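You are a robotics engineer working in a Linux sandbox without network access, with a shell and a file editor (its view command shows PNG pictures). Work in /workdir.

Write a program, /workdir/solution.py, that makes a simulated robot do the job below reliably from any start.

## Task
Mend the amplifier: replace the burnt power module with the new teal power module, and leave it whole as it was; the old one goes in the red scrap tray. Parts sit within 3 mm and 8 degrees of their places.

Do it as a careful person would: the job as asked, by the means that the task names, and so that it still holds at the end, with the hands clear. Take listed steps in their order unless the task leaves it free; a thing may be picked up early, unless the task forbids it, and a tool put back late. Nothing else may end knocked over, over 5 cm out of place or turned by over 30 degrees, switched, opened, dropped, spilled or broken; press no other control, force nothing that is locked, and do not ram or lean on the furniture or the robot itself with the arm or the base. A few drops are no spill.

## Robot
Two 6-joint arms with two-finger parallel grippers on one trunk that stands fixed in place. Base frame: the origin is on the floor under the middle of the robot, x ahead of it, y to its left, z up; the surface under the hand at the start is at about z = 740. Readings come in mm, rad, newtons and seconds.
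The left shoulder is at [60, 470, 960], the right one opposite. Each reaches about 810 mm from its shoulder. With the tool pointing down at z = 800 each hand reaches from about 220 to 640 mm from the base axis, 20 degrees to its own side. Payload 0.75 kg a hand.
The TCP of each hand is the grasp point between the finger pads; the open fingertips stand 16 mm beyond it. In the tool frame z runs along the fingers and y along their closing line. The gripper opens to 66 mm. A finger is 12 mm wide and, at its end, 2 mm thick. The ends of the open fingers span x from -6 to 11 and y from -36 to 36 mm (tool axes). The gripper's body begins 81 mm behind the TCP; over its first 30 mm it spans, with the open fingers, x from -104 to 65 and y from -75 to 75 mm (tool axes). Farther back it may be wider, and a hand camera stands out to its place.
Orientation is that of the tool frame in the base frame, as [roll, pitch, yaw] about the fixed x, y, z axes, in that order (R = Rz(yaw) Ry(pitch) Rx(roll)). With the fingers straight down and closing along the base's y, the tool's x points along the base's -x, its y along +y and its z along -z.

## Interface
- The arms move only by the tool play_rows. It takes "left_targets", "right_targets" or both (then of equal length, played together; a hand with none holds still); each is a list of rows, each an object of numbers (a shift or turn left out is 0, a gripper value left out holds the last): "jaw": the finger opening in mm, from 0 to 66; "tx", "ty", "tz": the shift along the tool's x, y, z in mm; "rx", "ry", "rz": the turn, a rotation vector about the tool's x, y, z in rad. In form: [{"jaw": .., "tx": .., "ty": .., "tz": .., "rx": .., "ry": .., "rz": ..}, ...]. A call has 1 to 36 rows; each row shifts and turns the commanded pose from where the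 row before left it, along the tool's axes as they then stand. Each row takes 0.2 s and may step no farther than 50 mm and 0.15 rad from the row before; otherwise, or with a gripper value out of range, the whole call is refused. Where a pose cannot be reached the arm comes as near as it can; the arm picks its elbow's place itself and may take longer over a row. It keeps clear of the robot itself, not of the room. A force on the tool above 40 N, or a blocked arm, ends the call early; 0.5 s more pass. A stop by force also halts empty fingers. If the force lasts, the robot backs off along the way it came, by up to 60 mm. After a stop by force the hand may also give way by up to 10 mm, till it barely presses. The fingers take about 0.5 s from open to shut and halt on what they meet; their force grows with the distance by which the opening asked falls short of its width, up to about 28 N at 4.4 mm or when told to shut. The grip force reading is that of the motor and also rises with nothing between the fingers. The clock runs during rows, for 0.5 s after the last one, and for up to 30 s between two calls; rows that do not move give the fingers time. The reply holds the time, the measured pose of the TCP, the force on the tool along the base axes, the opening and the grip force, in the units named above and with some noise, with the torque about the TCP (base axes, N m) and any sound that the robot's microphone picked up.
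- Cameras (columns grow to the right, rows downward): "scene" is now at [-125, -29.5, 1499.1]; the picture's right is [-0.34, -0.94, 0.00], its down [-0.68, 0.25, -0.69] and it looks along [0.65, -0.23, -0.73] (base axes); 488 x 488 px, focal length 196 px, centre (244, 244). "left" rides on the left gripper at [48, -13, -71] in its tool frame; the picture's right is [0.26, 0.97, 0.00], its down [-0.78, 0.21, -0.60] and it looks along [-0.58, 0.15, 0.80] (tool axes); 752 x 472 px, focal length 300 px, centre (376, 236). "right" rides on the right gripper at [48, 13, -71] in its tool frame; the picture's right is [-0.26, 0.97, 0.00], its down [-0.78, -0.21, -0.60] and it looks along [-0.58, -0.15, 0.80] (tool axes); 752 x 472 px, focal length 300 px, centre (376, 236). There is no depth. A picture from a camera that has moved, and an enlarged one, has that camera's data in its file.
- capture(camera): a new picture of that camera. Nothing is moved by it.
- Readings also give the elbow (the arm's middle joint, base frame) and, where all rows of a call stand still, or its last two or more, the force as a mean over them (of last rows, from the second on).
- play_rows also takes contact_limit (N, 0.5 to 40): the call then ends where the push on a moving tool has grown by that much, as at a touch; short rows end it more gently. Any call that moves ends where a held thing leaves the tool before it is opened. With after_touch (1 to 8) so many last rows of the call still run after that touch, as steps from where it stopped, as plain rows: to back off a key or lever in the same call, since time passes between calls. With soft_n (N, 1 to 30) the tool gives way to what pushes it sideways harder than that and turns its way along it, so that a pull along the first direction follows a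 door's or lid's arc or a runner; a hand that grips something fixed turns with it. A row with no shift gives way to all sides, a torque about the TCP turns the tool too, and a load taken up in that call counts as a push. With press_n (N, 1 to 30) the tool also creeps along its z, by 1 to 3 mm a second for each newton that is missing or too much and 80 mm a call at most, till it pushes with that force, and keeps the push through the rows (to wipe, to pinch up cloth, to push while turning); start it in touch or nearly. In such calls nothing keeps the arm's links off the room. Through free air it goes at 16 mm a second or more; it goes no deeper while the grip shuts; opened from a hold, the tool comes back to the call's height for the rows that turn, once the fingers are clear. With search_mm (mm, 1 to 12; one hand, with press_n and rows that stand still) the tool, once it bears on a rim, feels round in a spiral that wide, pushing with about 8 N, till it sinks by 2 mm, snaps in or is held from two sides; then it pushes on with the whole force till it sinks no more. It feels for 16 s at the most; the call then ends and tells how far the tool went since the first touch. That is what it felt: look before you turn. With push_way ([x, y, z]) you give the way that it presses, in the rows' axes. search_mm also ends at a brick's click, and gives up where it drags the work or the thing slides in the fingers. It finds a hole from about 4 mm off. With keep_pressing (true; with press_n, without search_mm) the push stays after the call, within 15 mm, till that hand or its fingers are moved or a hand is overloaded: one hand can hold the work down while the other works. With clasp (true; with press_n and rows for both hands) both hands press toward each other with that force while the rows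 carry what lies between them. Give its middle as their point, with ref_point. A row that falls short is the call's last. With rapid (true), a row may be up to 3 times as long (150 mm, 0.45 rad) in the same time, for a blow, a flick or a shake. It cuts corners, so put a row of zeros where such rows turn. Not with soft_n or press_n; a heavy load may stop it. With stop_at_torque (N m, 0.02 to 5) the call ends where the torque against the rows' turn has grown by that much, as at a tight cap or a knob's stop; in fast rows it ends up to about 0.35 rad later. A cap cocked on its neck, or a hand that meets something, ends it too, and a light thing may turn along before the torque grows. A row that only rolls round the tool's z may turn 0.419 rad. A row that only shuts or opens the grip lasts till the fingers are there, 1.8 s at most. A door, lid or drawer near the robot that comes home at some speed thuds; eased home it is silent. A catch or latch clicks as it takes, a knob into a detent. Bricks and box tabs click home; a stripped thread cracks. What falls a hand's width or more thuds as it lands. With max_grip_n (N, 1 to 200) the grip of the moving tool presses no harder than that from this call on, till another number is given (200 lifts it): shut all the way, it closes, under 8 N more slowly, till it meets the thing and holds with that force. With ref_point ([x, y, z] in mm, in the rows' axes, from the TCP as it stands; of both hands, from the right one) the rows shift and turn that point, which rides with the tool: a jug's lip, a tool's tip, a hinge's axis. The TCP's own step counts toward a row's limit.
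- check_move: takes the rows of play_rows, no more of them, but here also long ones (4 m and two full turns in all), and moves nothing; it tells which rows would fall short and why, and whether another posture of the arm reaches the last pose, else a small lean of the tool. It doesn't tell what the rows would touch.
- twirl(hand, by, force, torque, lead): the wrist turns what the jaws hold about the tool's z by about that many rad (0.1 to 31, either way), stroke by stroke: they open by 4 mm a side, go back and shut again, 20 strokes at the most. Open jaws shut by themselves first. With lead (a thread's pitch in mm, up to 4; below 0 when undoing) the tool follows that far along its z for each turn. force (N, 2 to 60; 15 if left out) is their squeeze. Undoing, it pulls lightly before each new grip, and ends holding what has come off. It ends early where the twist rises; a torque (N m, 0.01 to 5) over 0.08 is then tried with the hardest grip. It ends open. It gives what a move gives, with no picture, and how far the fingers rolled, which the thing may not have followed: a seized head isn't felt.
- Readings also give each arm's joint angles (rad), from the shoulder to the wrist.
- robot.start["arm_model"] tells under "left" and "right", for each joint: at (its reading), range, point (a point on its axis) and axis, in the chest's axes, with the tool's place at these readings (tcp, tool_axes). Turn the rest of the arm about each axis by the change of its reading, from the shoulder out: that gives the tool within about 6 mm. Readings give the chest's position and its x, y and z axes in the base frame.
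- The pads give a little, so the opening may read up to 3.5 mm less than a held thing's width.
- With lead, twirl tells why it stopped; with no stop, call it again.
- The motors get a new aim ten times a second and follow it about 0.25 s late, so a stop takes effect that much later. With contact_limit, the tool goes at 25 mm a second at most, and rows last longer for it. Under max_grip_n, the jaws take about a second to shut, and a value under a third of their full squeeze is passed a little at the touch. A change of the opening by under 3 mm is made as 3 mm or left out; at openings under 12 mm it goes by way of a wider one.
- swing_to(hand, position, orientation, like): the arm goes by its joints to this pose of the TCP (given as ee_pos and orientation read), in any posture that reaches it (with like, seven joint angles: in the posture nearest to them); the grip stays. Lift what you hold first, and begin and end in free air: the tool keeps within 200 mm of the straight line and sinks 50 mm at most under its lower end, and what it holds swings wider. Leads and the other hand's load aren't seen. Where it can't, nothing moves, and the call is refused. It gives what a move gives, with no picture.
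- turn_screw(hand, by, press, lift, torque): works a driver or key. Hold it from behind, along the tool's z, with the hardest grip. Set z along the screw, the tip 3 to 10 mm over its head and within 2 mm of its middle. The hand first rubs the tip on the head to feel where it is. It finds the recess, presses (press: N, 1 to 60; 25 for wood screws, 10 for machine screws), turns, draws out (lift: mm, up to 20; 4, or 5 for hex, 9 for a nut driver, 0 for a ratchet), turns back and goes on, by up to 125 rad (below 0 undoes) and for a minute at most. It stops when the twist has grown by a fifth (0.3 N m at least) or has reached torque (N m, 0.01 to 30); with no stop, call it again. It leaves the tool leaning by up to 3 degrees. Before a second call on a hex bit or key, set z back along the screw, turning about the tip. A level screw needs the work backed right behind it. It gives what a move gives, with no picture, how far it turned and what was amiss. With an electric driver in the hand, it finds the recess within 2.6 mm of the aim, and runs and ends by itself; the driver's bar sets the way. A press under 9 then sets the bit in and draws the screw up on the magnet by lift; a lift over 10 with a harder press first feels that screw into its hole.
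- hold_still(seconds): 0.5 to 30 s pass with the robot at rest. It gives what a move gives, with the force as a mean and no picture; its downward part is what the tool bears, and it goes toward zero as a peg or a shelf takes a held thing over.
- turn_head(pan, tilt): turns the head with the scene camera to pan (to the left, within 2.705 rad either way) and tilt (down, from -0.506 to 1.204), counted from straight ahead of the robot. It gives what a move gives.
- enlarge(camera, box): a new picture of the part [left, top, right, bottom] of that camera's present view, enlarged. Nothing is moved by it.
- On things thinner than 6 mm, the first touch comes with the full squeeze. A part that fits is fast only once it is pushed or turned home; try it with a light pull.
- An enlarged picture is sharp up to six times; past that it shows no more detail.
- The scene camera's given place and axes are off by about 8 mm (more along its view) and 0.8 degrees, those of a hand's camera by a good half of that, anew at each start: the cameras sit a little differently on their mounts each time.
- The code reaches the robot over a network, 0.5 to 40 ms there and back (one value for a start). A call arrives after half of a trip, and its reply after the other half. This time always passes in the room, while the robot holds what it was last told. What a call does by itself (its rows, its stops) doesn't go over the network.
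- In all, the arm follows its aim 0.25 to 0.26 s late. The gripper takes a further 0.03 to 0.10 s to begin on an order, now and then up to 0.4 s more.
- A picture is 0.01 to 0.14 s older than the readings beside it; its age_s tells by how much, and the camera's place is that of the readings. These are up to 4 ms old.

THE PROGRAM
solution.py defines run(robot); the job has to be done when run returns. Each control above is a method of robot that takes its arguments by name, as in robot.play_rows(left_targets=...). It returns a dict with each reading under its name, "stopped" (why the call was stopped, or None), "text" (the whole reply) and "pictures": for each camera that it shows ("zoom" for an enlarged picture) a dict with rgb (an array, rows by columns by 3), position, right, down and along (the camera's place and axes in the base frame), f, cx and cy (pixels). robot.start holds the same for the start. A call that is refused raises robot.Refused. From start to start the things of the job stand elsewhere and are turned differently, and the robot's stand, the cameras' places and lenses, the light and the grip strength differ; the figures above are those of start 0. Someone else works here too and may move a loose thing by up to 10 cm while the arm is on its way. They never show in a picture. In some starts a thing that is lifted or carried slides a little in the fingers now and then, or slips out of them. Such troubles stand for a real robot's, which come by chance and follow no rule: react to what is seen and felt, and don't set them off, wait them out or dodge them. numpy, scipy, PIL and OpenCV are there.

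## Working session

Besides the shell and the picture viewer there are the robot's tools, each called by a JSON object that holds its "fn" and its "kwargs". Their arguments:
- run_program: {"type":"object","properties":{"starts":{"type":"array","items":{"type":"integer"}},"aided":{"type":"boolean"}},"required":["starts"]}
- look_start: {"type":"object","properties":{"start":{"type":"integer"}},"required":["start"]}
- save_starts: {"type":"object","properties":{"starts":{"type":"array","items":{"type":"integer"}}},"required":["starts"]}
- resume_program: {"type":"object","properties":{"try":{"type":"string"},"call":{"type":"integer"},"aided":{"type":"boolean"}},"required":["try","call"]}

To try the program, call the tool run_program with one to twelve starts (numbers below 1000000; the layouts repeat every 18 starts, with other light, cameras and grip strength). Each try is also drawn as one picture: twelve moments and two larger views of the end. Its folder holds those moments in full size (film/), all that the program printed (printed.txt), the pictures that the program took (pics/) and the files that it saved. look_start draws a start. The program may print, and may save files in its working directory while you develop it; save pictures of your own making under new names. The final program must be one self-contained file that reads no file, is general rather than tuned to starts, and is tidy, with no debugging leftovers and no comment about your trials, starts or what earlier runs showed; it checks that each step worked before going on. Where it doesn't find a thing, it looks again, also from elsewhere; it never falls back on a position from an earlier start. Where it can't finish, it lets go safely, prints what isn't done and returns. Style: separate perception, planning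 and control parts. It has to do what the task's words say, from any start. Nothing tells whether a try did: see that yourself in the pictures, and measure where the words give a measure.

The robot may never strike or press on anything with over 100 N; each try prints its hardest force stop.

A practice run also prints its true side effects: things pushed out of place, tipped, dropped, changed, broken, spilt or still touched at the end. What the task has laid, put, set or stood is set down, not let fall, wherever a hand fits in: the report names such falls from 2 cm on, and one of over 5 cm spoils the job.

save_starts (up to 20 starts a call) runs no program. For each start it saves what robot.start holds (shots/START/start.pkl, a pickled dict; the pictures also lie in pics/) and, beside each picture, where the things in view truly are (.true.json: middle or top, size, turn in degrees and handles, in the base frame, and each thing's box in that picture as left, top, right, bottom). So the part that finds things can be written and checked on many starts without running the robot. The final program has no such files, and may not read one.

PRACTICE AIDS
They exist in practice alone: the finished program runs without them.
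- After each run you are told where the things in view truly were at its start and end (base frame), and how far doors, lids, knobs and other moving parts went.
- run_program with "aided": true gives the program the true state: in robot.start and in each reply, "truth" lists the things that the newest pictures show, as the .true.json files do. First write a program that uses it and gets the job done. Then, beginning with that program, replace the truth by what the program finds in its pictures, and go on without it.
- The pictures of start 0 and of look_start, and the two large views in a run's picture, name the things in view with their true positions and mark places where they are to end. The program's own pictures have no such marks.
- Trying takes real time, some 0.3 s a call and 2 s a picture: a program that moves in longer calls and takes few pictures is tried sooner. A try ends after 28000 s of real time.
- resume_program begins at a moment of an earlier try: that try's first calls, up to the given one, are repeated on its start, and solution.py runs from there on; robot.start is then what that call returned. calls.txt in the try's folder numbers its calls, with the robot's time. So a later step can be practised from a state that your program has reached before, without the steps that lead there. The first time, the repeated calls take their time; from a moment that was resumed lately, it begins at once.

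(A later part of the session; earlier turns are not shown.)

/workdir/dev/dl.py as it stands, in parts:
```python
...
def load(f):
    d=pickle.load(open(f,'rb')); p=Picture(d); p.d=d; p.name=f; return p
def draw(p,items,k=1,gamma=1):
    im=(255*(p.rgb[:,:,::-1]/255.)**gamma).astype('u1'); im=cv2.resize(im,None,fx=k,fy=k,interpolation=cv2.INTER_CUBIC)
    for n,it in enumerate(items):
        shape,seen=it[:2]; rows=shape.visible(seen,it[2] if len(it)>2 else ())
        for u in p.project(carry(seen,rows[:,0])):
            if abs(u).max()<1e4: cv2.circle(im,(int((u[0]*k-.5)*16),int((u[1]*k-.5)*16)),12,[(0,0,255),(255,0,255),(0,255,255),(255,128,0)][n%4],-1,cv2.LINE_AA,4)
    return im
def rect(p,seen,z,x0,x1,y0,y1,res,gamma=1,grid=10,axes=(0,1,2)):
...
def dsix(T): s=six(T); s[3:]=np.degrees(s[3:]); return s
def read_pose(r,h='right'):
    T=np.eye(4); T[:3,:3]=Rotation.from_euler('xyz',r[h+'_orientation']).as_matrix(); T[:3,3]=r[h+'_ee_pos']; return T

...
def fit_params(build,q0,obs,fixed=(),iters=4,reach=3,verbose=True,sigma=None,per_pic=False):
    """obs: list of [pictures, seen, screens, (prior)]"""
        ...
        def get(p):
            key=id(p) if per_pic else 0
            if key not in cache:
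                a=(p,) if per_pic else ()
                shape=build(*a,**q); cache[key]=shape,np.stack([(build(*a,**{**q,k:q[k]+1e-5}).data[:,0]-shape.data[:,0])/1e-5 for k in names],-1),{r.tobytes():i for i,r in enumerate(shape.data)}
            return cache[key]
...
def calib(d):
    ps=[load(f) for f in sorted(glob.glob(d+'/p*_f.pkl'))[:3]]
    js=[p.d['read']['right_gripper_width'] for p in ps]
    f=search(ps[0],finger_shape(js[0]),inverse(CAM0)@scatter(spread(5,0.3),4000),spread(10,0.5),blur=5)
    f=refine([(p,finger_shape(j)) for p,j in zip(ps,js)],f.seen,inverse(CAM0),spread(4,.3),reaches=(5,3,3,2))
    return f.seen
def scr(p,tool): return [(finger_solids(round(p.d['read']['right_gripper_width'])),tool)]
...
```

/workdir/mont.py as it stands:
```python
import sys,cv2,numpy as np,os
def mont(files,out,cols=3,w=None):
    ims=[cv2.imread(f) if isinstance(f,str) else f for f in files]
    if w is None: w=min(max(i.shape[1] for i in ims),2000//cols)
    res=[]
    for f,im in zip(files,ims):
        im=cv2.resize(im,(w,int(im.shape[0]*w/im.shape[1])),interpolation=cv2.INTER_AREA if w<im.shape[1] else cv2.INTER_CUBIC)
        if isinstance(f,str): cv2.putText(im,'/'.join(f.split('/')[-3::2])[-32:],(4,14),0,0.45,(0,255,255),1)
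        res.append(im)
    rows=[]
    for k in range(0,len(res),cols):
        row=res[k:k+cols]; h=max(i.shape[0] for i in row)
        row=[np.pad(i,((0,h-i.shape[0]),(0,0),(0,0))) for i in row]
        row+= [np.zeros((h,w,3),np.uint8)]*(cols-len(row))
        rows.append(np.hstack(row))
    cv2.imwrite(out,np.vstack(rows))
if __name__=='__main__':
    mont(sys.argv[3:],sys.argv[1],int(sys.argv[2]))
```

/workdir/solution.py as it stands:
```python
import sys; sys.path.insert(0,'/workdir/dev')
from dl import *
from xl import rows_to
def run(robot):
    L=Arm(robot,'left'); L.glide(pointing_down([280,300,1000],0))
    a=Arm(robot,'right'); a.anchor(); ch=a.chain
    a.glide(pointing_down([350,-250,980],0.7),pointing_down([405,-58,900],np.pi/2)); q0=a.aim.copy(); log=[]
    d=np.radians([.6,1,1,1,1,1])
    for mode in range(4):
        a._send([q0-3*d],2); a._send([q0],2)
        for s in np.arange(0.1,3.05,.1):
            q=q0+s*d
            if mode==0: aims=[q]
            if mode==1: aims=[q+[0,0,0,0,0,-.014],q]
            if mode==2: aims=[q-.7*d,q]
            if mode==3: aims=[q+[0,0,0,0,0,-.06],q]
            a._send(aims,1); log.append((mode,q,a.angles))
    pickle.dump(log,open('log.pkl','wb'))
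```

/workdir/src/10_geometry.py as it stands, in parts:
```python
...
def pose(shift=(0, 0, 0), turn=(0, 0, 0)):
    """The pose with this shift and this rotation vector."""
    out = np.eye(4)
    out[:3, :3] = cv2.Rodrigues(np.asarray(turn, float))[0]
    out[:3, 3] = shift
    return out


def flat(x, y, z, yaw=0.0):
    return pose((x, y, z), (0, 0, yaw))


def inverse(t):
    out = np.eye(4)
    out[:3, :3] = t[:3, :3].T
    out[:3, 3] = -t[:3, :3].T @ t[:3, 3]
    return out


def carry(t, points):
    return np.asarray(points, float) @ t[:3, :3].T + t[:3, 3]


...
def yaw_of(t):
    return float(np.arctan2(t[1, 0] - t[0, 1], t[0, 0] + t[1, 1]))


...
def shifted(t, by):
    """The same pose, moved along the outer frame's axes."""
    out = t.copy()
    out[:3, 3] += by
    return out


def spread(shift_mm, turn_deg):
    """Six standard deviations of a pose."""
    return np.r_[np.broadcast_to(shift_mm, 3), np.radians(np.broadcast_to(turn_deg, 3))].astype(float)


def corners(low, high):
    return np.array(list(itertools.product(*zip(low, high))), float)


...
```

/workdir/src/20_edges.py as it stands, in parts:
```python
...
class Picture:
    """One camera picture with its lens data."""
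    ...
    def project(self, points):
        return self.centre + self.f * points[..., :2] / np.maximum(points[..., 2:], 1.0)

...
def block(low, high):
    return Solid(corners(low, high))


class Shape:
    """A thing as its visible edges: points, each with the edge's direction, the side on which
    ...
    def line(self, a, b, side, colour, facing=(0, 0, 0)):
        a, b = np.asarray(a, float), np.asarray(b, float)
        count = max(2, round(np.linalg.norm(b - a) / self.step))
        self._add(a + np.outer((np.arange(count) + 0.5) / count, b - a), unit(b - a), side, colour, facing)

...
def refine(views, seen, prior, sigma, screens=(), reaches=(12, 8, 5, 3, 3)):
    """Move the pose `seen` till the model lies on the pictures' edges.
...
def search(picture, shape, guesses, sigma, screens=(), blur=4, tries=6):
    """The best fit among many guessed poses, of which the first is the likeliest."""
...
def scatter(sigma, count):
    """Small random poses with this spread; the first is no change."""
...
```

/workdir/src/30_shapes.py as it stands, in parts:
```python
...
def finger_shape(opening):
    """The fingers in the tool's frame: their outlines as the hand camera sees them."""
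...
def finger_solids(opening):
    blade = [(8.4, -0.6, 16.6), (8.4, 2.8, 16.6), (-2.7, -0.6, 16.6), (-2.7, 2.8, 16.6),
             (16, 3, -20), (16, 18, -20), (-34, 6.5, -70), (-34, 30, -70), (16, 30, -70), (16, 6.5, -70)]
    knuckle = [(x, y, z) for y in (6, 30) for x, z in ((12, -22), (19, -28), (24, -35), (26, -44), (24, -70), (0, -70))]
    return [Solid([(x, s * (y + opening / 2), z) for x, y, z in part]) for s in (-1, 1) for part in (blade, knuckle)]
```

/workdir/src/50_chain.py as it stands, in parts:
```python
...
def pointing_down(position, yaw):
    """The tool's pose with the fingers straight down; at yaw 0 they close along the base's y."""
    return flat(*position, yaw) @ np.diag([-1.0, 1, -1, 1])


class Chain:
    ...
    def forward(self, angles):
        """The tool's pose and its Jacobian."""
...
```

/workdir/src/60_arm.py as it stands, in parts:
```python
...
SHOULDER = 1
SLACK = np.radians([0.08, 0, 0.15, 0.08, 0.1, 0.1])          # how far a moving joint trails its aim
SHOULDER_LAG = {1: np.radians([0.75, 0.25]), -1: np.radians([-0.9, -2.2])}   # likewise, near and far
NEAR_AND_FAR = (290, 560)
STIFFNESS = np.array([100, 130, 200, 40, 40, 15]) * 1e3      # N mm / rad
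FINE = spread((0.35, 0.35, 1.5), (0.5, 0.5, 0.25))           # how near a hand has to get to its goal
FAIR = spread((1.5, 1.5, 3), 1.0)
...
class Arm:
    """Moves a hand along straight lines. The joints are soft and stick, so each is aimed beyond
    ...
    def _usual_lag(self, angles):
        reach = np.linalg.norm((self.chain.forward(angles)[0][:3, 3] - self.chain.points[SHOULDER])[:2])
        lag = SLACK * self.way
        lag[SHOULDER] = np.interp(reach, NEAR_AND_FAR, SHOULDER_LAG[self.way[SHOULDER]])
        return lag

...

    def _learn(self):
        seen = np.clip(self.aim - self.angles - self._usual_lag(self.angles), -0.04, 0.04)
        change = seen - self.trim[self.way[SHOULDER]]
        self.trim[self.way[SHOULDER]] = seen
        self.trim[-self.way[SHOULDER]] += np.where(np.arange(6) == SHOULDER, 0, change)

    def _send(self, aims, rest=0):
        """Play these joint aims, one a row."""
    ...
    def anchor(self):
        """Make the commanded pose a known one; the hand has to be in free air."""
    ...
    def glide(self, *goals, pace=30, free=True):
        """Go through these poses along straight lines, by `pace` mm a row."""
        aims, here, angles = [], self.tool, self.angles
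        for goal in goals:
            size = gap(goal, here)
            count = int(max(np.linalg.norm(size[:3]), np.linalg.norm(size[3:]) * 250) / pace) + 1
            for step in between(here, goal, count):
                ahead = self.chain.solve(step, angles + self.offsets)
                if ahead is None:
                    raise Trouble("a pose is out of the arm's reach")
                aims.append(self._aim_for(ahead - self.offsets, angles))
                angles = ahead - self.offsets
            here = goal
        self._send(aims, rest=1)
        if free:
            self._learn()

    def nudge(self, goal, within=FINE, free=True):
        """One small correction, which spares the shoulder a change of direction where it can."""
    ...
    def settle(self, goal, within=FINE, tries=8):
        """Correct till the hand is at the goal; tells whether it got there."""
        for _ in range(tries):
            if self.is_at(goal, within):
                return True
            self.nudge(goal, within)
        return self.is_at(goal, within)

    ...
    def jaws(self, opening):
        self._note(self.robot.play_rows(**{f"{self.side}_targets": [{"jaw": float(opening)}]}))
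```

View /workdir/tmp/all_scene.png

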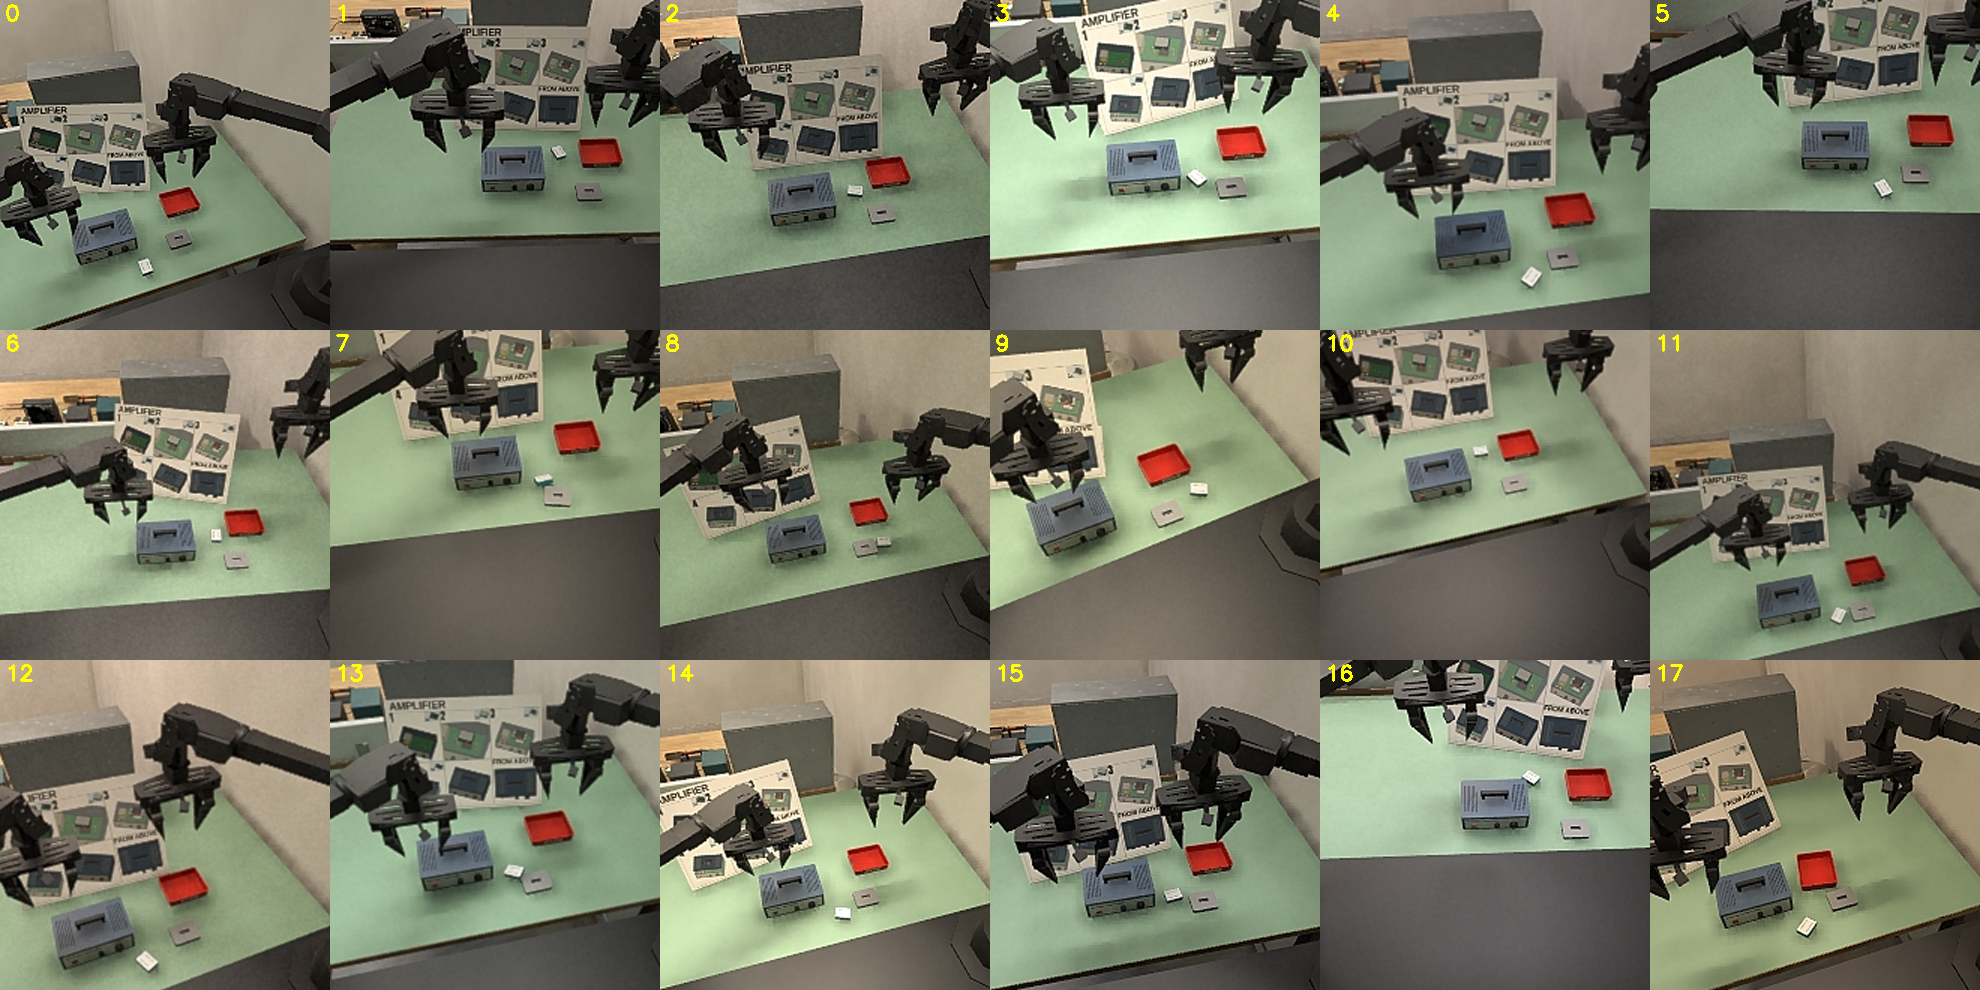

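```bash
cd /workdir; cat >> src/30_shapes.py <<'E'

@functools.lru_cache(maxsize=None)
def lid_shape():
    """Origin: the middle of the lid's top face."""
    shape = Shape(3)
    for s in (-1, 1):
        shape.line((s * 60, -81, 0), (s * 60, 81, 0), s * EX, BLUE, -s * EX)
        shape.line((-53, s * 88.1, 0), (53, s * 88.1, 0), s * EY, BLUE, -s * EY)
        shape.line((s * 59.6, -81, 0), (s * 59.6, 81, 0), s * EX, BRIGHT, s * EX)
        shape.line((-53, s * 87.4, 0), (53, s * 87.4, 0), s * EY, BRIGHT, s * EY)
        for k, e in itertools.product(range(6), (-1, 1)):
            y = s * (47.95 + 6 * k)
            shape.line((e * 42.1, y - 0.8, 0.47), (e * 42.1, y + 0.8, 0.47), e * EX, -BRIGHT)
            if k in (0, 5):
                shape.line((-40, y + e * 1.5, 0.47), (40, y + e * 1.5, 0.47), e * EY, -BRIGHT)
        shape.line((s * 7, -32, 22.8), (s * 7, 32, 22.8), s * EX + EZ / 2, -BRIGHT, -s * EX + EZ / 4)
        shape.line((-4.5, s * 35.7, 23.5), (4.5, s * 35.7, 23.5), s * EY, -BRIGHT, -s * EY)
        shape.line((-5, s * 33.9, 0), (5, s * 33.9, 0), s * EY, -BRIGHT, s * EY)
    shape.solids = [block((-6, -35, 15), (6, 35, 22)), block((-5.5, 26, 0), (5.5, 33.5, 15)),
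                    block((-5.5, -33.5, 0), (5.5, -26, 15))]
    return shape

E
cat > dev/t6.py <<'E'
from dl import *
def rim(hx=60,hy=88,ix=57,iy=85,tx=59.8,ty=87.8):
    shape=Shape(3)
    for s in(-1,1):
        shape.line((s*hx,-81,0),(s*hx,81,0),s*EX,BLUE,-s*EX); shape.line((-53,s*hy,0),(53,s*hy,0),s*EY,BLUE,-s*EY)
        shape.line((s*tx,-81,0),(s*tx,81,0),s*EX,ANY,s*EX); shape.line((-53,s*ty,0),(53,s*ty,0),s*EY,BRIGHT,s*EY)
        shape.line((s*ix,-80,0),(s*ix,80,0),-s*EX,BRIGHT); shape.line((-52,s*iy,0),(52,s*iy,0),-s*EY,BRIGHT)
    return shape
if __name__=='__main__':
    tool=calib('runs/006_start16'); obs=[]
    for n in range(12,26,2):
        p=load(f'runs/005_start16/p{n:03d}_right.pkl'); z=load(f'runs/005_start16/p{n+1:03d}_right_z.pkl')
        prior=tool@inverse(read_pose(p.d['read']))@flat(359,-33,800,.05)
        fit=search(p,rim(),prior@scatter(spread(8,3),4000),spread(30,8),scr(p,tool),blur=4)
        print(n,fit.share,fit.count); obs.append([[p],fit.seen,scr(p,tool)]); p.z=z
    q=fit_params(rim,dict(hx=60,hy=88,ix=57,iy=85,tx=59.8,ty=87.8),obs,fixed=('hx',))
    pickle.dump([o[1] for o in obs],open('tmp/rim.pkl','wb'))
    mont([draw(o[0][0],[(rim(**q),o[1],o[2])],2)[:940,400:1400] for o in obs[:4]]+[rect(obs[k][0][0].z,obs[k][1],z,-30,30,-74,18,.092) for k,z in((0,-8),(0,-24))],'tmp/m.png',2)
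E
PYTHONPATH=$PYTHONPATH:dev python3 dev/t6.py
```

```text
12 0.971830985915493 284
14 0.9807692307692307 208
16 0.9608433734939759 332
18 0.991830708331405 313
20 1.0 235
22 1.0 180
24 0.9912443195731895 206
hy=88.02(0.09) ix=57.05(0.04) iy=85.01(0.08) tx=59.74(0.08) ty=87.61(0.11)
shares [0.98 0.98 0.96 0.99 1.   1.   1.  ]
```

View /workdir/tmp/m.png

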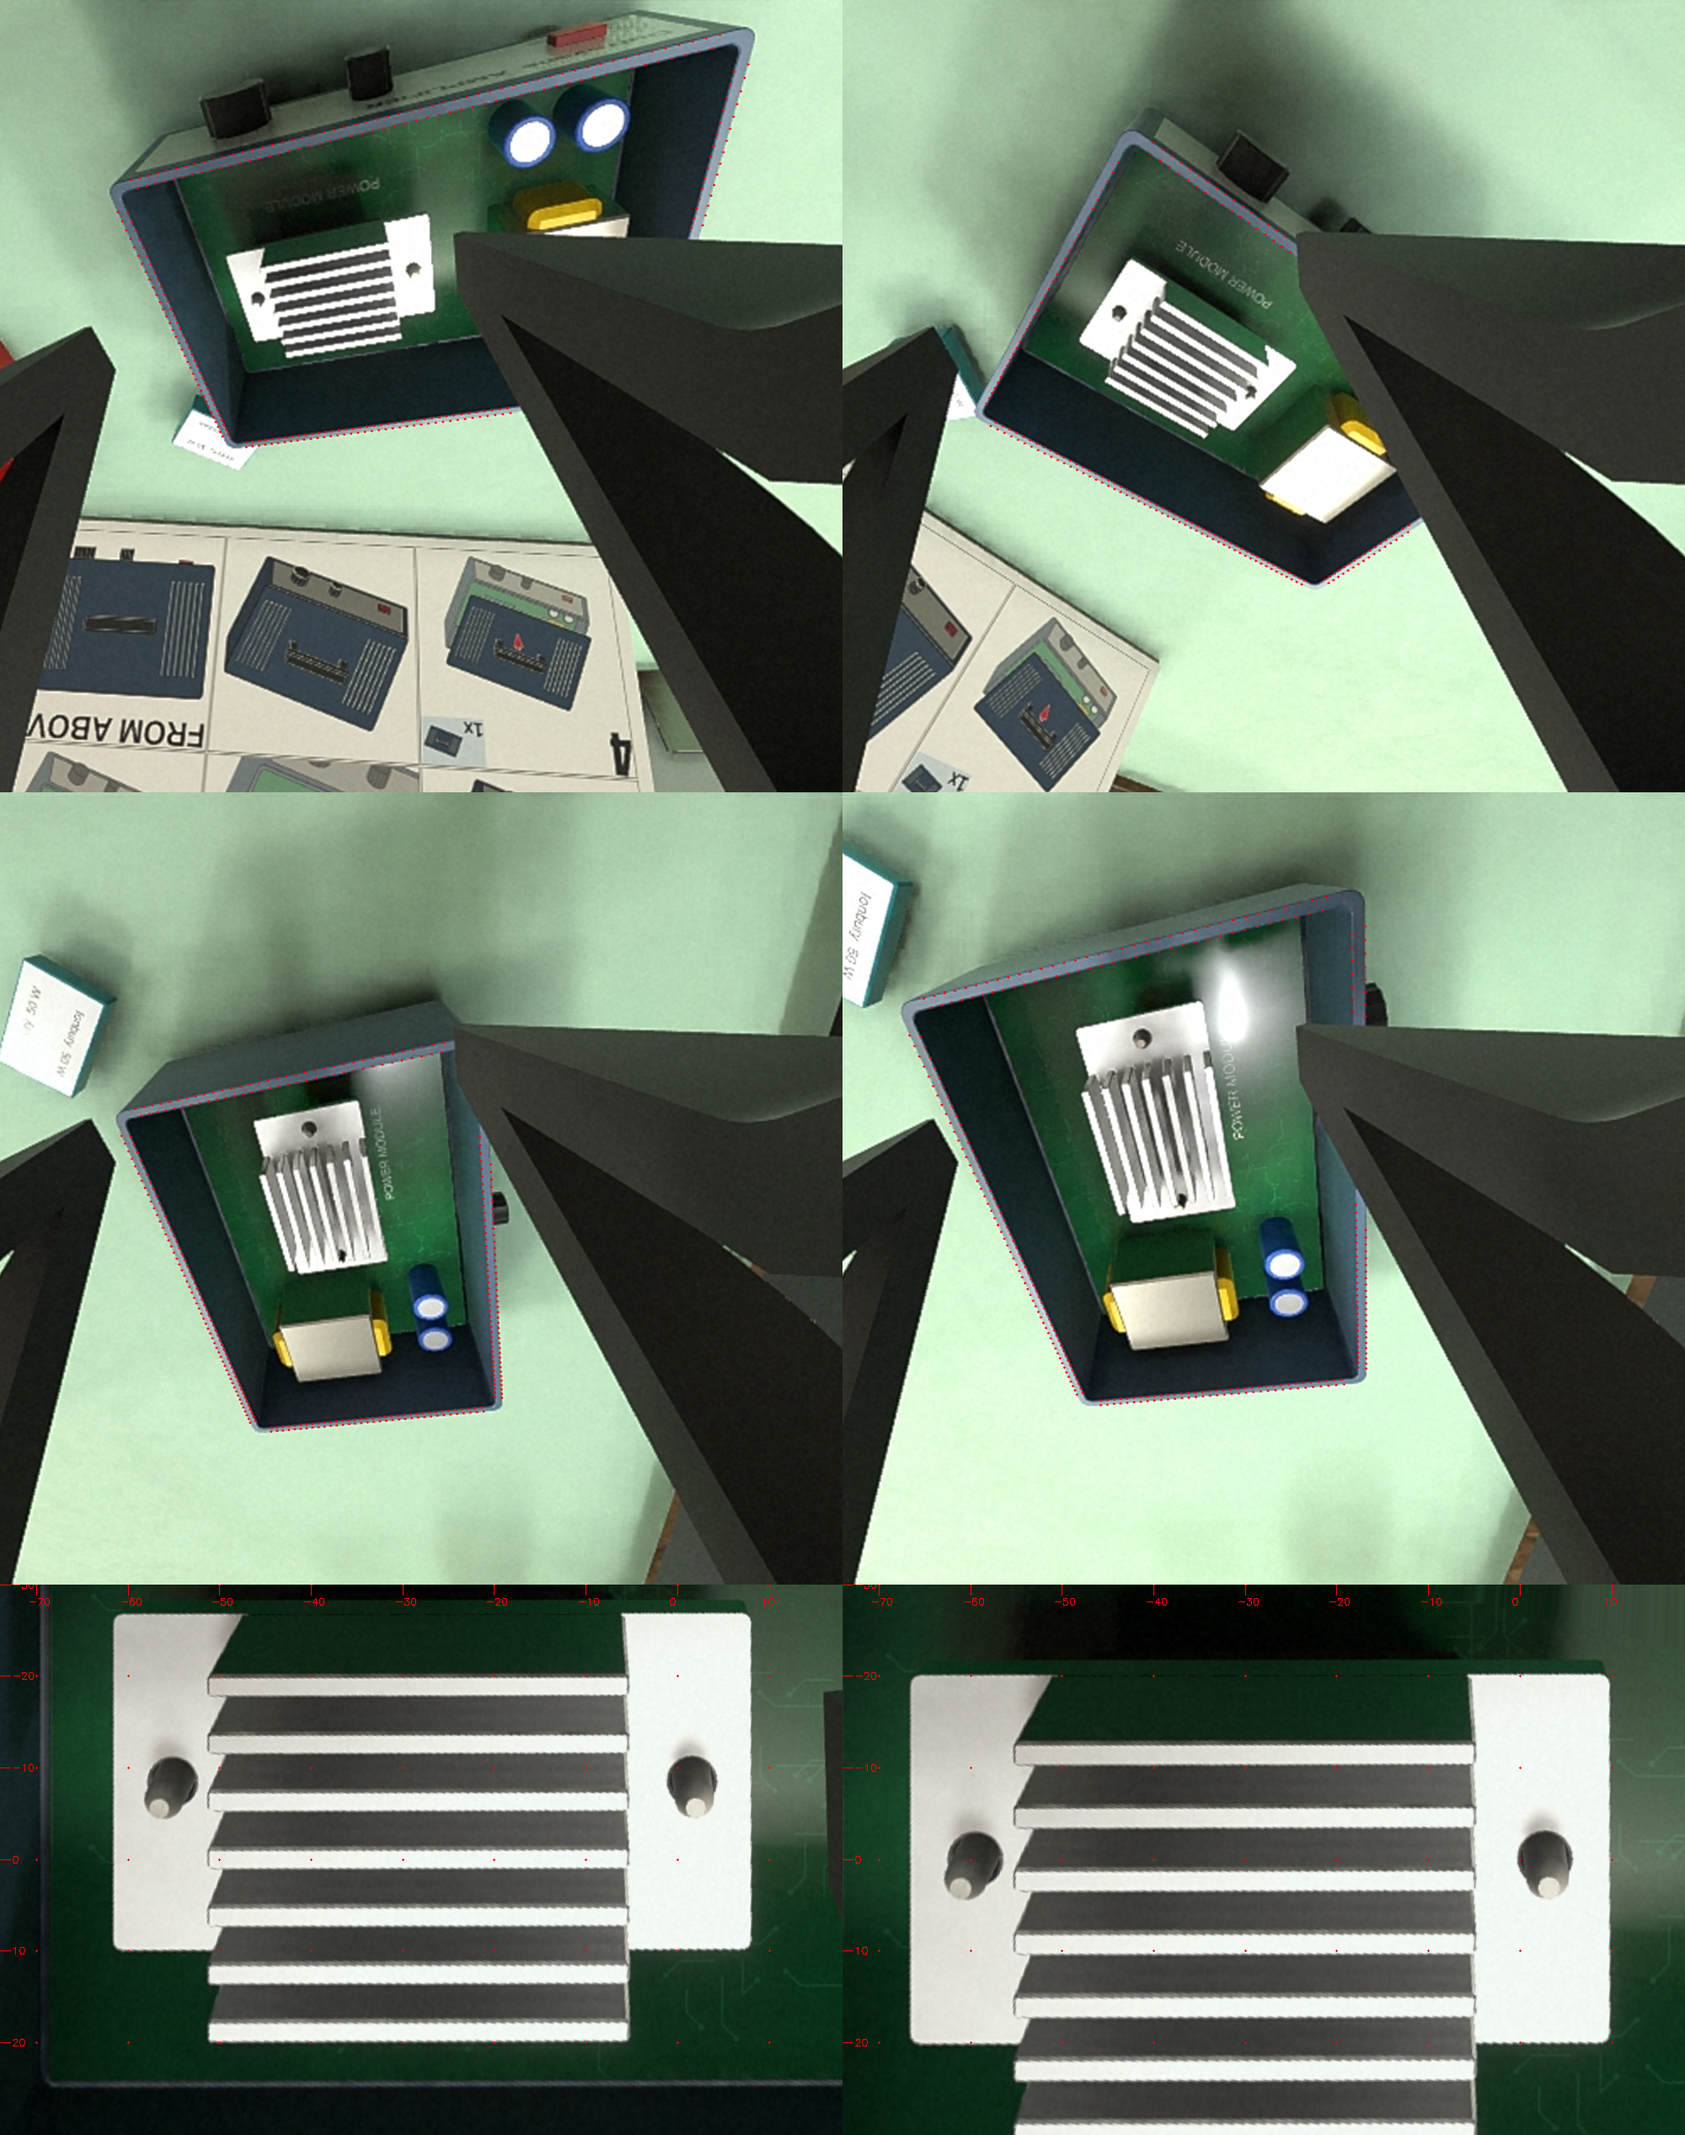

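```bash
cd /workdir; cat >> src/30_shapes.py <<'E'

@functools.lru_cache(maxsize=None)
def case_shape():
    """The open amplifier. Origin: the middle of its rim."""
    shape = Shape(3)
    for s in (-1, 1):
        shape.line((s * 60, -81, 0), (s * 60, 81, 0), s * EX, BLUE, -s * EX)
        shape.line((-53, s * 88, 0), (53, s * 88, 0), s * EY, BLUE, -s * EY)
        shape.line((s * 59.75, -81, 0), (s * 59.75, 81, 0), s * EX, ANY, s * EX)
        shape.line((-53, s * 87.65, 0), (53, s * 87.65, 0), s * EY, BRIGHT, s * EY)
        shape.line((s * 57, -80, 0), (s * 57, 80, 0), -s * EX, BRIGHT)
        shape.line((-52, s * 85, 0), (52, s * 85, 0), -s * EY, BRIGHT)
    return shape

E
cat > dev/t7.py <<'E'
from dl import *
def sink(px=20,py=38,pz=4,fl=22.8,fp=6.3,fw=0.95,fz=20,hy=31,hr=3):
    shape=Shape(1.5)
    for s in(-1,1):
        shape.line((-18.5,s*py,pz),(18.5,s*py,pz),s*EY,BRIGHT)
        for e in(-1,1):
            shape.line((e*px,s*24,pz),(e*px,s*36.5,pz),e*EX,BRIGHT)
        for k in range(-3,4):
            shape.line((k*fp+s*fw,-21,fz),(k*fp+s*fw,21,fz),s*EX,BRIGHT)
    shape.solids=[block((-19.9,-22.9,4),(19.9,22.9,19.5))]
    return shape
if __name__=='__main__':
    tool=calib('runs/006_start16'); obs=[]; S=pickle.load(open('tmp/rim.pkl','rb'))
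    for n,seen in zip(range(12,26,2),S):
        z=load(f'runs/005_start16/p{n+1:03d}_right_z.pkl'); p=load(f'runs/005_start16/p{n:03d}_right.pkl')
        prior=seen@flat(0,-28,-28)
        for pic in(p,z):
            fit=refine([(pic,sink())],prior,prior,spread(5,2),scr(p,tool),(5,3,3))
            print(n,round(fit.share,2),fit.count,dsix(inverse(prior)@fit.seen))
        obs.append([[z],fit.seen,scr(p,tool)])
    q=fit_params(sink,dict(px=20,py=38,pz=4,fp=6.3,fw=.95),obs,fixed=('py',))
    for o,seen in zip(obs,S): print(dsix(inverse(seen@flat(0,-28,-28))@o[1]))
    mont([draw(o[0][0],[(sink(**q),o[1],o[2])],1) for o in obs[1:]],'tmp/m.png',2)
E
PYTHONPATH=$PYTHONPATH:dev python3 dev/t7.py
```

```text
12 1.0 472 [-0.77  0.1   1.91 -0.02 -0.17  0.05]
12 0.97 472 [-0.58 -0.32  0.7  -0.27  0.58 -0.04]
14 0.99 470 [-0.88 -0.43  2.14  0.07 -0.1   0.03]
14 0.97 470 [-0.09  0.02  0.12  0.37  0.39  0.11]
16 0.95 467 [0.02 0.19 0.31 0.81 0.1  0.12]
16 0.97 467 [-0.07  0.46 -0.21  0.53  0.4   0.07]
18 0.98 468 [0.03 0.03 0.33 0.91 0.05 0.13]
18 0.98 464 [-0.11  0.01 -0.04  0.68 -0.03  0.09]
20 0.98 466 [ 0.09  0.08  0.2   1.12 -0.15  0.28]
20 0.88 437 [ 0.02 -0.03 -0.02  0.02 -0.36 -0.01]
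22 0.98 434 [ 0.31  0.54 -0.58 -0.17 -0.7  -0.16]
22 0.89 434 [ 0.04  0.02 -0.24 -0.08 -0.39 -0.01]
24 0.97 468 [-0.19 -0.1   0.44  0.59  0.56  0.11]
24 0.97 438 [ 0.23  0.59 -0.22 -0.18 -0.24 -0.  ]
px=20.01(0.04) pz=3.94(0.11) fp=6.25(0.02) fw=0.95(0.00)
shares [1.   1.   1.   0.98 0.92 0.91 0.98]
[-0.46 -0.31  0.87 -0.13 -0.1   0.03]
[-0.05 -0.04  0.43  0.11 -0.27 -0.03]
[-0.11 -0.13  0.91 -0.04  0.06 -0.02]
[-0.24 -0.37  1.02 -0.08 -0.06 -0.  ]
[-0.23 -0.62  1.04  0.09 -0.03 -0.  ]
[-0.21 -0.34  0.83 -0.09 -0.07 -0.02]
[-0.03 -0.02  0.57 -0.01 -0.02  0.04]
```

View /workdir/tmp/m.png

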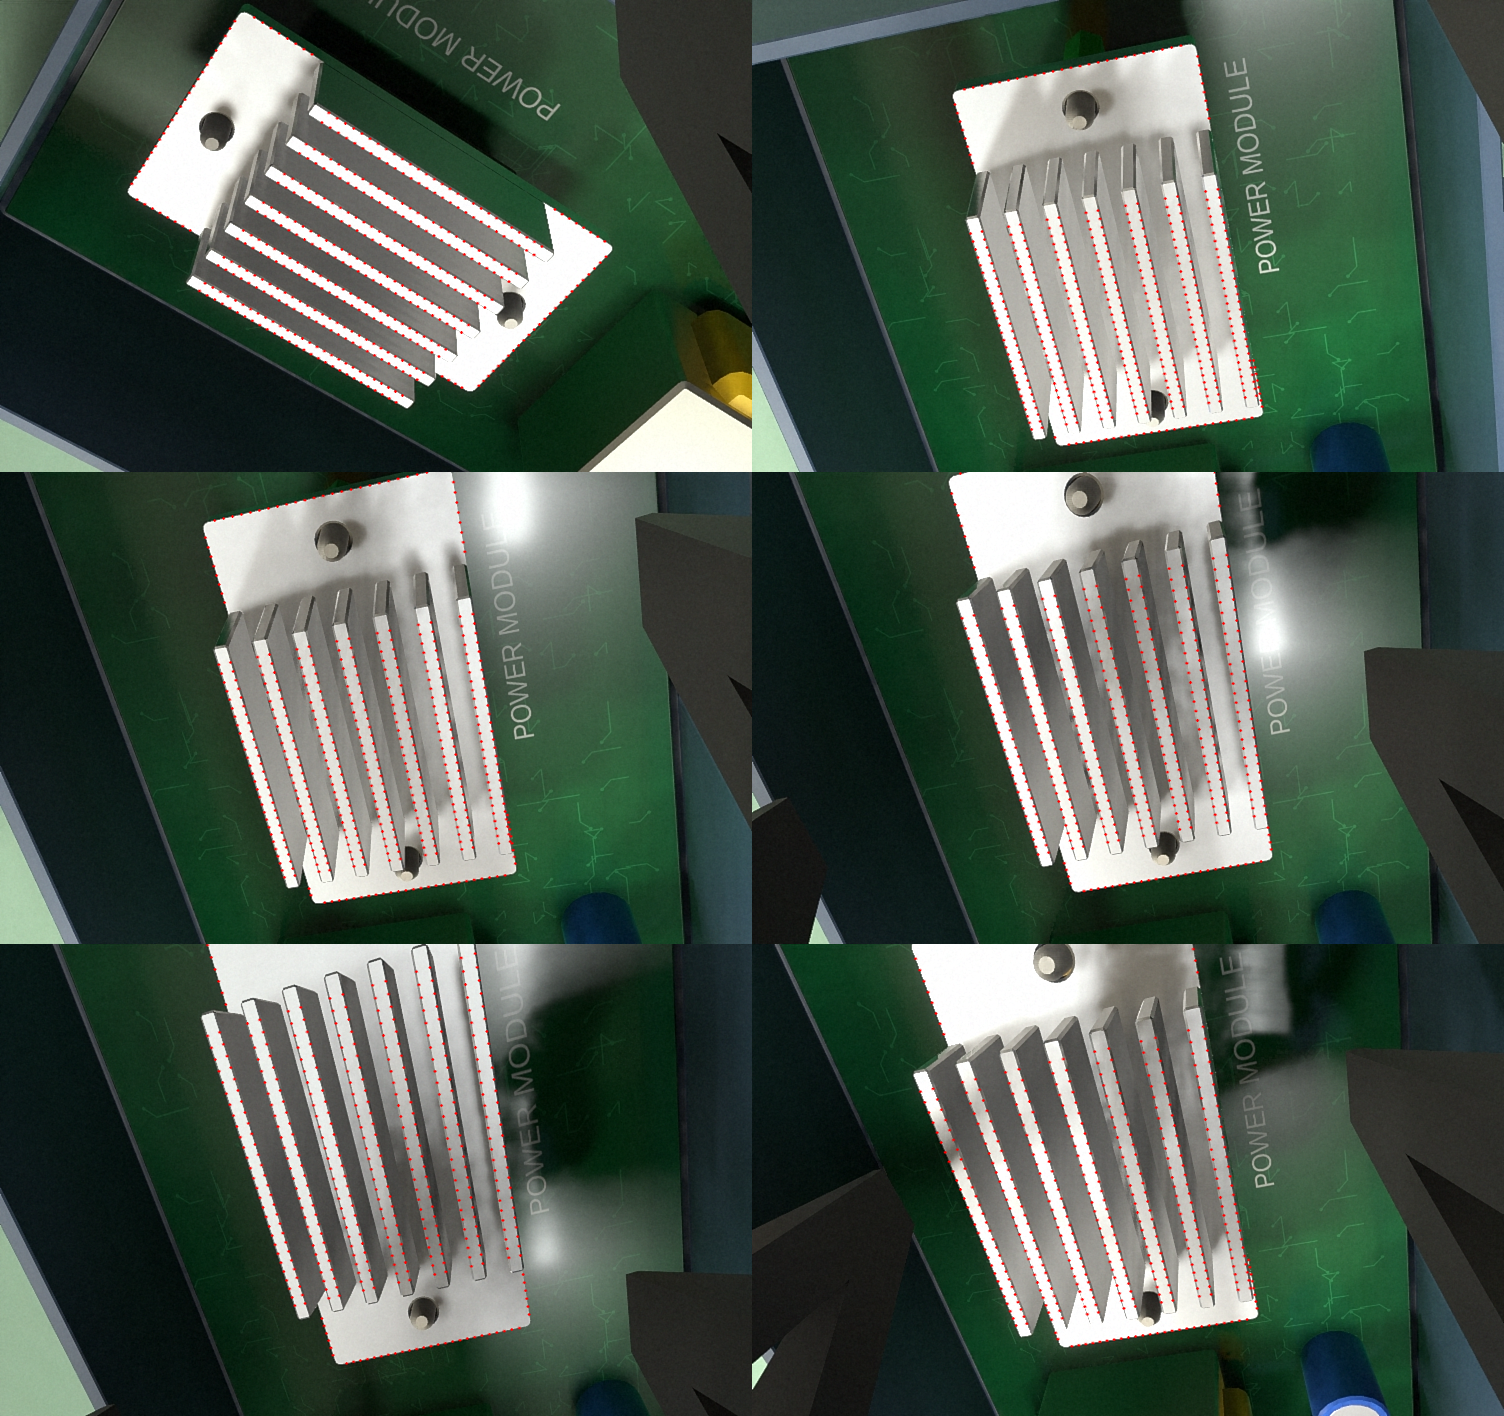

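```bash
cd /workdir; cat >> src/30_shapes.py <<'E'

@functools.lru_cache(maxsize=None)
def sink_shape():
    """Origin: the middle of the heat sink's underside."""
    shape = Shape(1.5)
    for s in (-1, 1):
        shape.line((-18.5, s * 38.1, 4), (18.5, s * 38.1, 4), s * EY, BRIGHT)
        for e in (-1, 1):
            shape.line((e * 20.05, s * 24, 4), (e * 20.05, s * 36.5, 4), e * EX, BRIGHT)
        for k in range(-3, 4):
            shape.line((6.29 * k + s * 0.95, -21, 20), (6.29 * k + s * 0.95, 21, 20), s * EX, BRIGHT)
    shape.solids = [block((-19.9, -22.9, 4), (19.9, 22.9, 19.5))]
    return shape

E
cat > src/65_eye.py <<'E'
# ---------------------------------------------------------------------------
# Perception: the hand camera
# ---------------------------------------------------------------------------

class View:
    """A picture, its camera's pose in the room, and what hides parts of it."""

    def __init__(self, picture, place, screens=()):
        self.picture, self.place, self.screens = picture, place, list(screens)

    def locate(self, shape, guess, slack, trust=None, screens=()):
        """Fit a shape near a guessed pose in the room, which may be off by `slack`."""
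        prior = inverse(self.place) @ guess
        screens = self.screens + [(solids, inverse(self.place) @ at) for solids, at in screens]
        pixels = self.picture.f * slack[0] / max(np.linalg.norm(prior[:3, 3]), 50)
        blur = int(np.clip(round(pixels / 4), 2, 6))
        fit = search(self.picture, shape, prior @ scatter(slack, 2500), 2 * slack if trust is None else trust, screens, blur)
        fit.pose = self.place @ fit.seen
        return fit


class Eye:
    """The camera on a hand. Its place on the hand is measured on the fingers' outlines."""

    def __init__(self, robot, arm):
        self.robot, self.arm = robot, arm
        self.lens = Picture(robot.start["pictures"][arm.side])
        self.mount = inverse(arm.read_pose) @ self.lens.pose

    def look(self, points=None):
        """A view; enlarged round these points in the room, if any are given."""
        place = self.arm.tool @ self.mount
        box = None if points is None else frame_round(self.lens, carry(inverse(place), points))
        if box is None:
            data = self.robot.capture(camera=self.arm.side)["pictures"][self.arm.side]
        else:
            data = self.robot.enlarge(camera=self.arm.side, box=box)["pictures"]["zoom"]
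        return View(Picture(data), place, [(finger_solids(round(self.arm.opening)), inverse(self.mount))])

    def measure_mount(self):
        given, views = inverse(self.mount), []
        for opening in (30, 66):
            self.arm.jaws(opening)
            views.append((self.look().picture, finger_shape(self.arm.opening)))
        rough = search(*views[-1], given @ scatter(spread(5, 0.3), 4000), spread(10, 0.5), blur=5)
        fit = refine(views, rough.seen, given, spread(4, 0.3), reaches=(5, 3, 3, 2))
        if fit.share > 0.7:
            self.mount = inverse(fit.seen)
        return fit.share > 0.7


def frame_round(lens, points):
    """The box of the picture that holds these points, or None if it is nearly the whole."""
    pixels = np.clip(lens.project(points), 0, lens.size)
    part = max((np.ptp(pixels, axis=0) / lens.size).max(), 0.2)
    if part > 0.8:
        return None
    half = part * lens.size / 2
    middle = np.clip((pixels.min(0) + pixels.max(0)) / 2, half, lens.size - half)
    return [int(round(v)) for v in (*(middle - half), *(middle + half))]


def measure_offsets(chain, sightings, height):
    """The joints' offsets, from sightings (read angles, pose in the tool's frame) of one thing
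    that lies level at a known height."""
    def misses(x):
        gaps = [gap(flat(x[6], x[7], height, x[8]), chain.forward(angles + x[:6])[0] @ seen) for angles, seen in sightings]
        return np.r_[(np.array(gaps) / spread(0.6, 0.2)).ravel(), x[:6] / np.radians([0.3, 1.5, 2, 3, 3, 3])]

    first = chain.forward(sightings[0][0])[0] @ sightings[0][1]
    start = np.r_[np.zeros(6), first[:2, 3], yaw_of(first)]
    best = least_squares(misses, start, loss="soft_l1", f_scale=2.0, x_scale=[0.01] * 6 + [1, 1, 0.01])
    return best.x[:6], flat(best.x[6], best.x[7], height, best.x[8]), best.fun


E
python3 - <<'E'
import re
s=open('/workdir/src/60_arm.py').read()
s=s.replace('''    def _learn(self):
        seen = np.clip(self.aim - self.angles - self._usual_lag(self.angles), -0.04, 0.04)
        change = seen - self.trim[self.way[SHOULDER]]
        self.trim[self.way[SHOULDER]] = seen
''','''    def _learn(self, gain):
        seen = np.clip(self.aim - self.angles - self._usual_lag(self.angles), -0.04, 0.04)
        change = gain * (seen - self.trim[self.way[SHOULDER]])
        self.trim[self.way[SHOULDER]] += change
''')
s=s.replace('''        self._send(aims, rest=1)
        if free:
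            self._learn()''','''        self._send(aims, rest=1)
        if free:
            self._learn(0.7)''')
s=s.replace('''            self._learn()''','''            self._learn(0.45)''')
s=s.replace("np.radians([0.75, 0.25]), -1: np.radians([-0.9, -2.2])","np.radians([0.05, -0.4]), -1: np.radians([-1.5, -2.8])")
s=s.replace("SLACK = np.radians([0.08, 0, 0.15, 0.08, 0.1, 0.1]) ","SLACK = np.radians([0.08, 0, 0.15, 0.08, 0.08, 0.1])")
s=s.replace("        lag = SLACK * self.way\n","        lag = SLACK * self.way + SAG\n")
s=s.replace("NEAR_AND_FAR =","SAG = np.radians([0, 0, -0.45, 0, 0.05, 0])\nNEAR_AND_FAR =")
s=s.replace("FINE = spread((0.35, 0.35, 1.5), (0.5, 0.5, 0.25)) ","FINE = spread((0.5, 0.5, 2.0), (0.7, 0.7, 0.4))    ")
open('/workdir/src/60_arm.py','w').write(s)
E
cat > dev/rec.py <<'E'
"""Recording wrapper for exploration: keeps every view with the arm's state."""
from dl import *
class Rec:
    def __init__(s,robot,tag=''):
        s.robot=robot; s.out=open('log.txt','w',buffering=1); s.n=0; s.truth={}; s.note(robot.start)
        s.arm=Arm(robot,'right'); s.eye=Eye(robot,s.arm)
    def note(s,r):
        for t in r.get('truth',[]) or []:
            if 'centre' in t: s.truth[t['name']]=t
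    def log(s,*a): print(*a,file=s.out)
    def show(s,tag,T=None):
        a=s.arm; g=dsix(np.eye(4))
        if T is not None: g=gap(T,a.tool); g[3:]=np.degrees(g[3:])
        s.log(tag,'at',a.tool[:3,3].round(1),'miss',g.round(1),'lag',np.degrees(a.aim-a.angles).round(1),'F',a.force,'w',a.opening,a.sounds); a.sounds=[]
    def look(s,tag,points=None):
        v=s.eye.look(points); s.n+=1; p=v.picture
        name=f'v{s.n:03d}_{tag}'
        pickle.dump(dict(rgb=p.rgb,f=p.f,cx=p.centre[0],cy=p.centre[1],position=v.place[:3,3],right=v.place[:3,0],down=v.place[:3,1],along=v.place[:3,2],mount=s.eye.mount,opening=s.arm.opening,angles=s.arm.angles,offsets=s.arm.offsets),open(name+'.pkl','wb'))
        cv2.imwrite(name+'.png',p.rgb[:,:,::-1]); return v
    def save(s,**kw):
        a=s.arm; pickle.dump(dict(arm={k:v for k,v in a.__dict__.items() if k!='robot'},eye={k:v for k,v in s.eye.__dict__.items() if k not in('robot','arm')},**kw),open('state.pkl','wb'))
def restore(robot,f):
    d=pickle.load(open(f,'rb')); s=Rec.__new__(Rec); s.robot=robot; s.out=open('log.txt','w',buffering=1); s.n=100; s.truth={}
    s.arm=Arm.__new__(Arm); s.arm.__dict__.update(d['arm']); s.arm.robot=robot
    s.eye=Eye.__new__(Eye); s.eye.__dict__.update(d['eye']); s.eye.robot=robot; s.eye.arm=s.arm
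    return s,d
def G(obj,x=0,y=0,z=0,yaw=90): return obj@pointing_down((x,y,z),np.radians(yaw))
def level(T): return flat(*T[:3,3],yaw_of(T))
def box(T,lo,hi): return carry(T,corners(lo,hi))
E
cat >> dev/dl.py <<'E'
def view(f):
    p=load(f); v=View(p,p.pose,[(finger_solids(round(p.d['opening'])),inverse(p.d['mount']))]); v.d=p.d; v.tool=p.pose@inverse(p.d['mount']); return v
E
cat > dev/e5.py <<'E'
import sys; sys.path.insert(0,'/workdir/dev')
from rec import *
def run(robot):
    x=Rec(robot); a=x.arm
    L=Arm(robot,'left'); L.glide(pointing_down([280,300,1000],0))
    a.anchor()
    a.glide(pointing_down([330,-430,900],0)); x.log('mount',x.eye.measure_mount(),x.eye.mount[:3,3])
    lid=flat(*x.truth['amplifier lid']['centre'][:2],803); S=[]
    for n,(dx,dy,dz,yaw) in enumerate(((-100,-20,110,0),(-60,-90,100,45),(0,-140,100,90),(0,-50,70,90))):
        a.glide(G(lid,dx,dy,dz,yaw)); v=x.look('lid'); f=v.locate(lid_shape(),lid,spread(8,2.5) if n==0 else spread(4,1),spread(30,8))
        S.append((a.angles,x.eye.mount@f.seen)); a.offsets,lid,res=measure_offsets(a.chain,S,803)
        x.log('lid',f.share,f.count,dsix(lid),np.degrees(a.offsets),res[:-6].round(1))
    v=x.look('lid'); lid=v.locate(lid_shape(),lid,spread(2,.5),spread(5,2)).pose; x.log(dsix(lid))
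    a.jaws(36); T=G(lid,0,2.8,14); a.glide(shifted(T,[0,0,35])); a.settle(shifted(T,[0,0,35]),FAIR); a.glide(T,pace=10); x.log(a.settle(T)); x.show('lid',T)
    v=x.look('lid'); x.log(dsix(v.locate(lid_shape(),lid,spread(2,.5),spread(5,2)).pose))
    a.jaws(0); x.show('grip',T)
    for k in range(1,9): a.nudge(shifted(T,[0,0,3*k]),free=False); x.show('pull',T)
    a.glide(shifted(T,[0,0,70]),pace=10); x.show('up',shifted(T,[0,0,70])); x.look('lidheld')
    P=flat(lid[0,3]+10,-520,749); T=G(P,0,2.8,14)
    a.glide(shifted(T,[0,0,120])); a.glide(shifted(T,[0,0,20])); a.settle(shifted(T,[0,0,20]),FAIR)
    for k in range(10): a.nudge(shifted(T,[0,0,15-3*k]),free=False); x.show('set',T)
    a.jaws(36); a.glide(shifted(T,[0,0,100]),pace=15)
    case=shifted(lid,[0,0,-3]); a.glide(G(case,0,-80,100),G(case,0,-50,40)); a.jaws(56)
    v=x.look('case'); case=v.locate(case_shape(),case,spread(3,1),spread(8,2)).pose; x.log('case',dsix(case))
    sink=case@flat(0,-28,-28); v=x.look('sink',box(sink,(-25,-43,0),(25,43,20))); f=v.locate(sink_shape(),sink,spread(1,.5),spread(3,1)); x.log('sink',f.share,dsix(inverse(sink)@f.pose))
    T=G(sink,0,2.8,20); a.glide(shifted(T,[0,0,30])); a.settle(shifted(T,[0,0,30]),FAIR); a.glide(T,pace=10); x.log(a.settle(T)); x.show('sink',T); x.look('sinkpre')
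    a.jaws(0); x.show('grip',T)
    for k in range(1,7): a.nudge(shifted(T,[0,0,3*k]),free=False); x.show('pull',T)
    x.look('sinkheld')
    a.glide(shifted(T,[0,0,70]),pace=10); x.show('up',shifted(T,[0,0,70])); x.look('sinkheld')
    P=flat(lid[0,3]-110,-470,740); T=G(P,0,2.8,20)
    a.glide(shifted(T,[0,0,110])); a.glide(shifted(T,[0,0,20])); a.settle(shifted(T,[0,0,20]),FAIR)
    for k in range(10): a.nudge(shifted(T,[0,0,15-3*k]),free=False); x.show('set',T)
    a.jaws(56); a.glide(shifted(T,[0,0,100]),pace=15); x.look('parked')
    for dx,dy,dz,yaw in((0,-100,90,90),(-50,-40,60,20),(0,-50,30,90)):
        a.glide(G(case,dx,dy,dz,yaw)); x.look('case'); x.look('burnt',box(sink,(-25,-43,-20),(25,43,10)))
    x.save(case=case,lid=lid)
E
cp dev/e5.py solution.py
```

```text
(no output)
```

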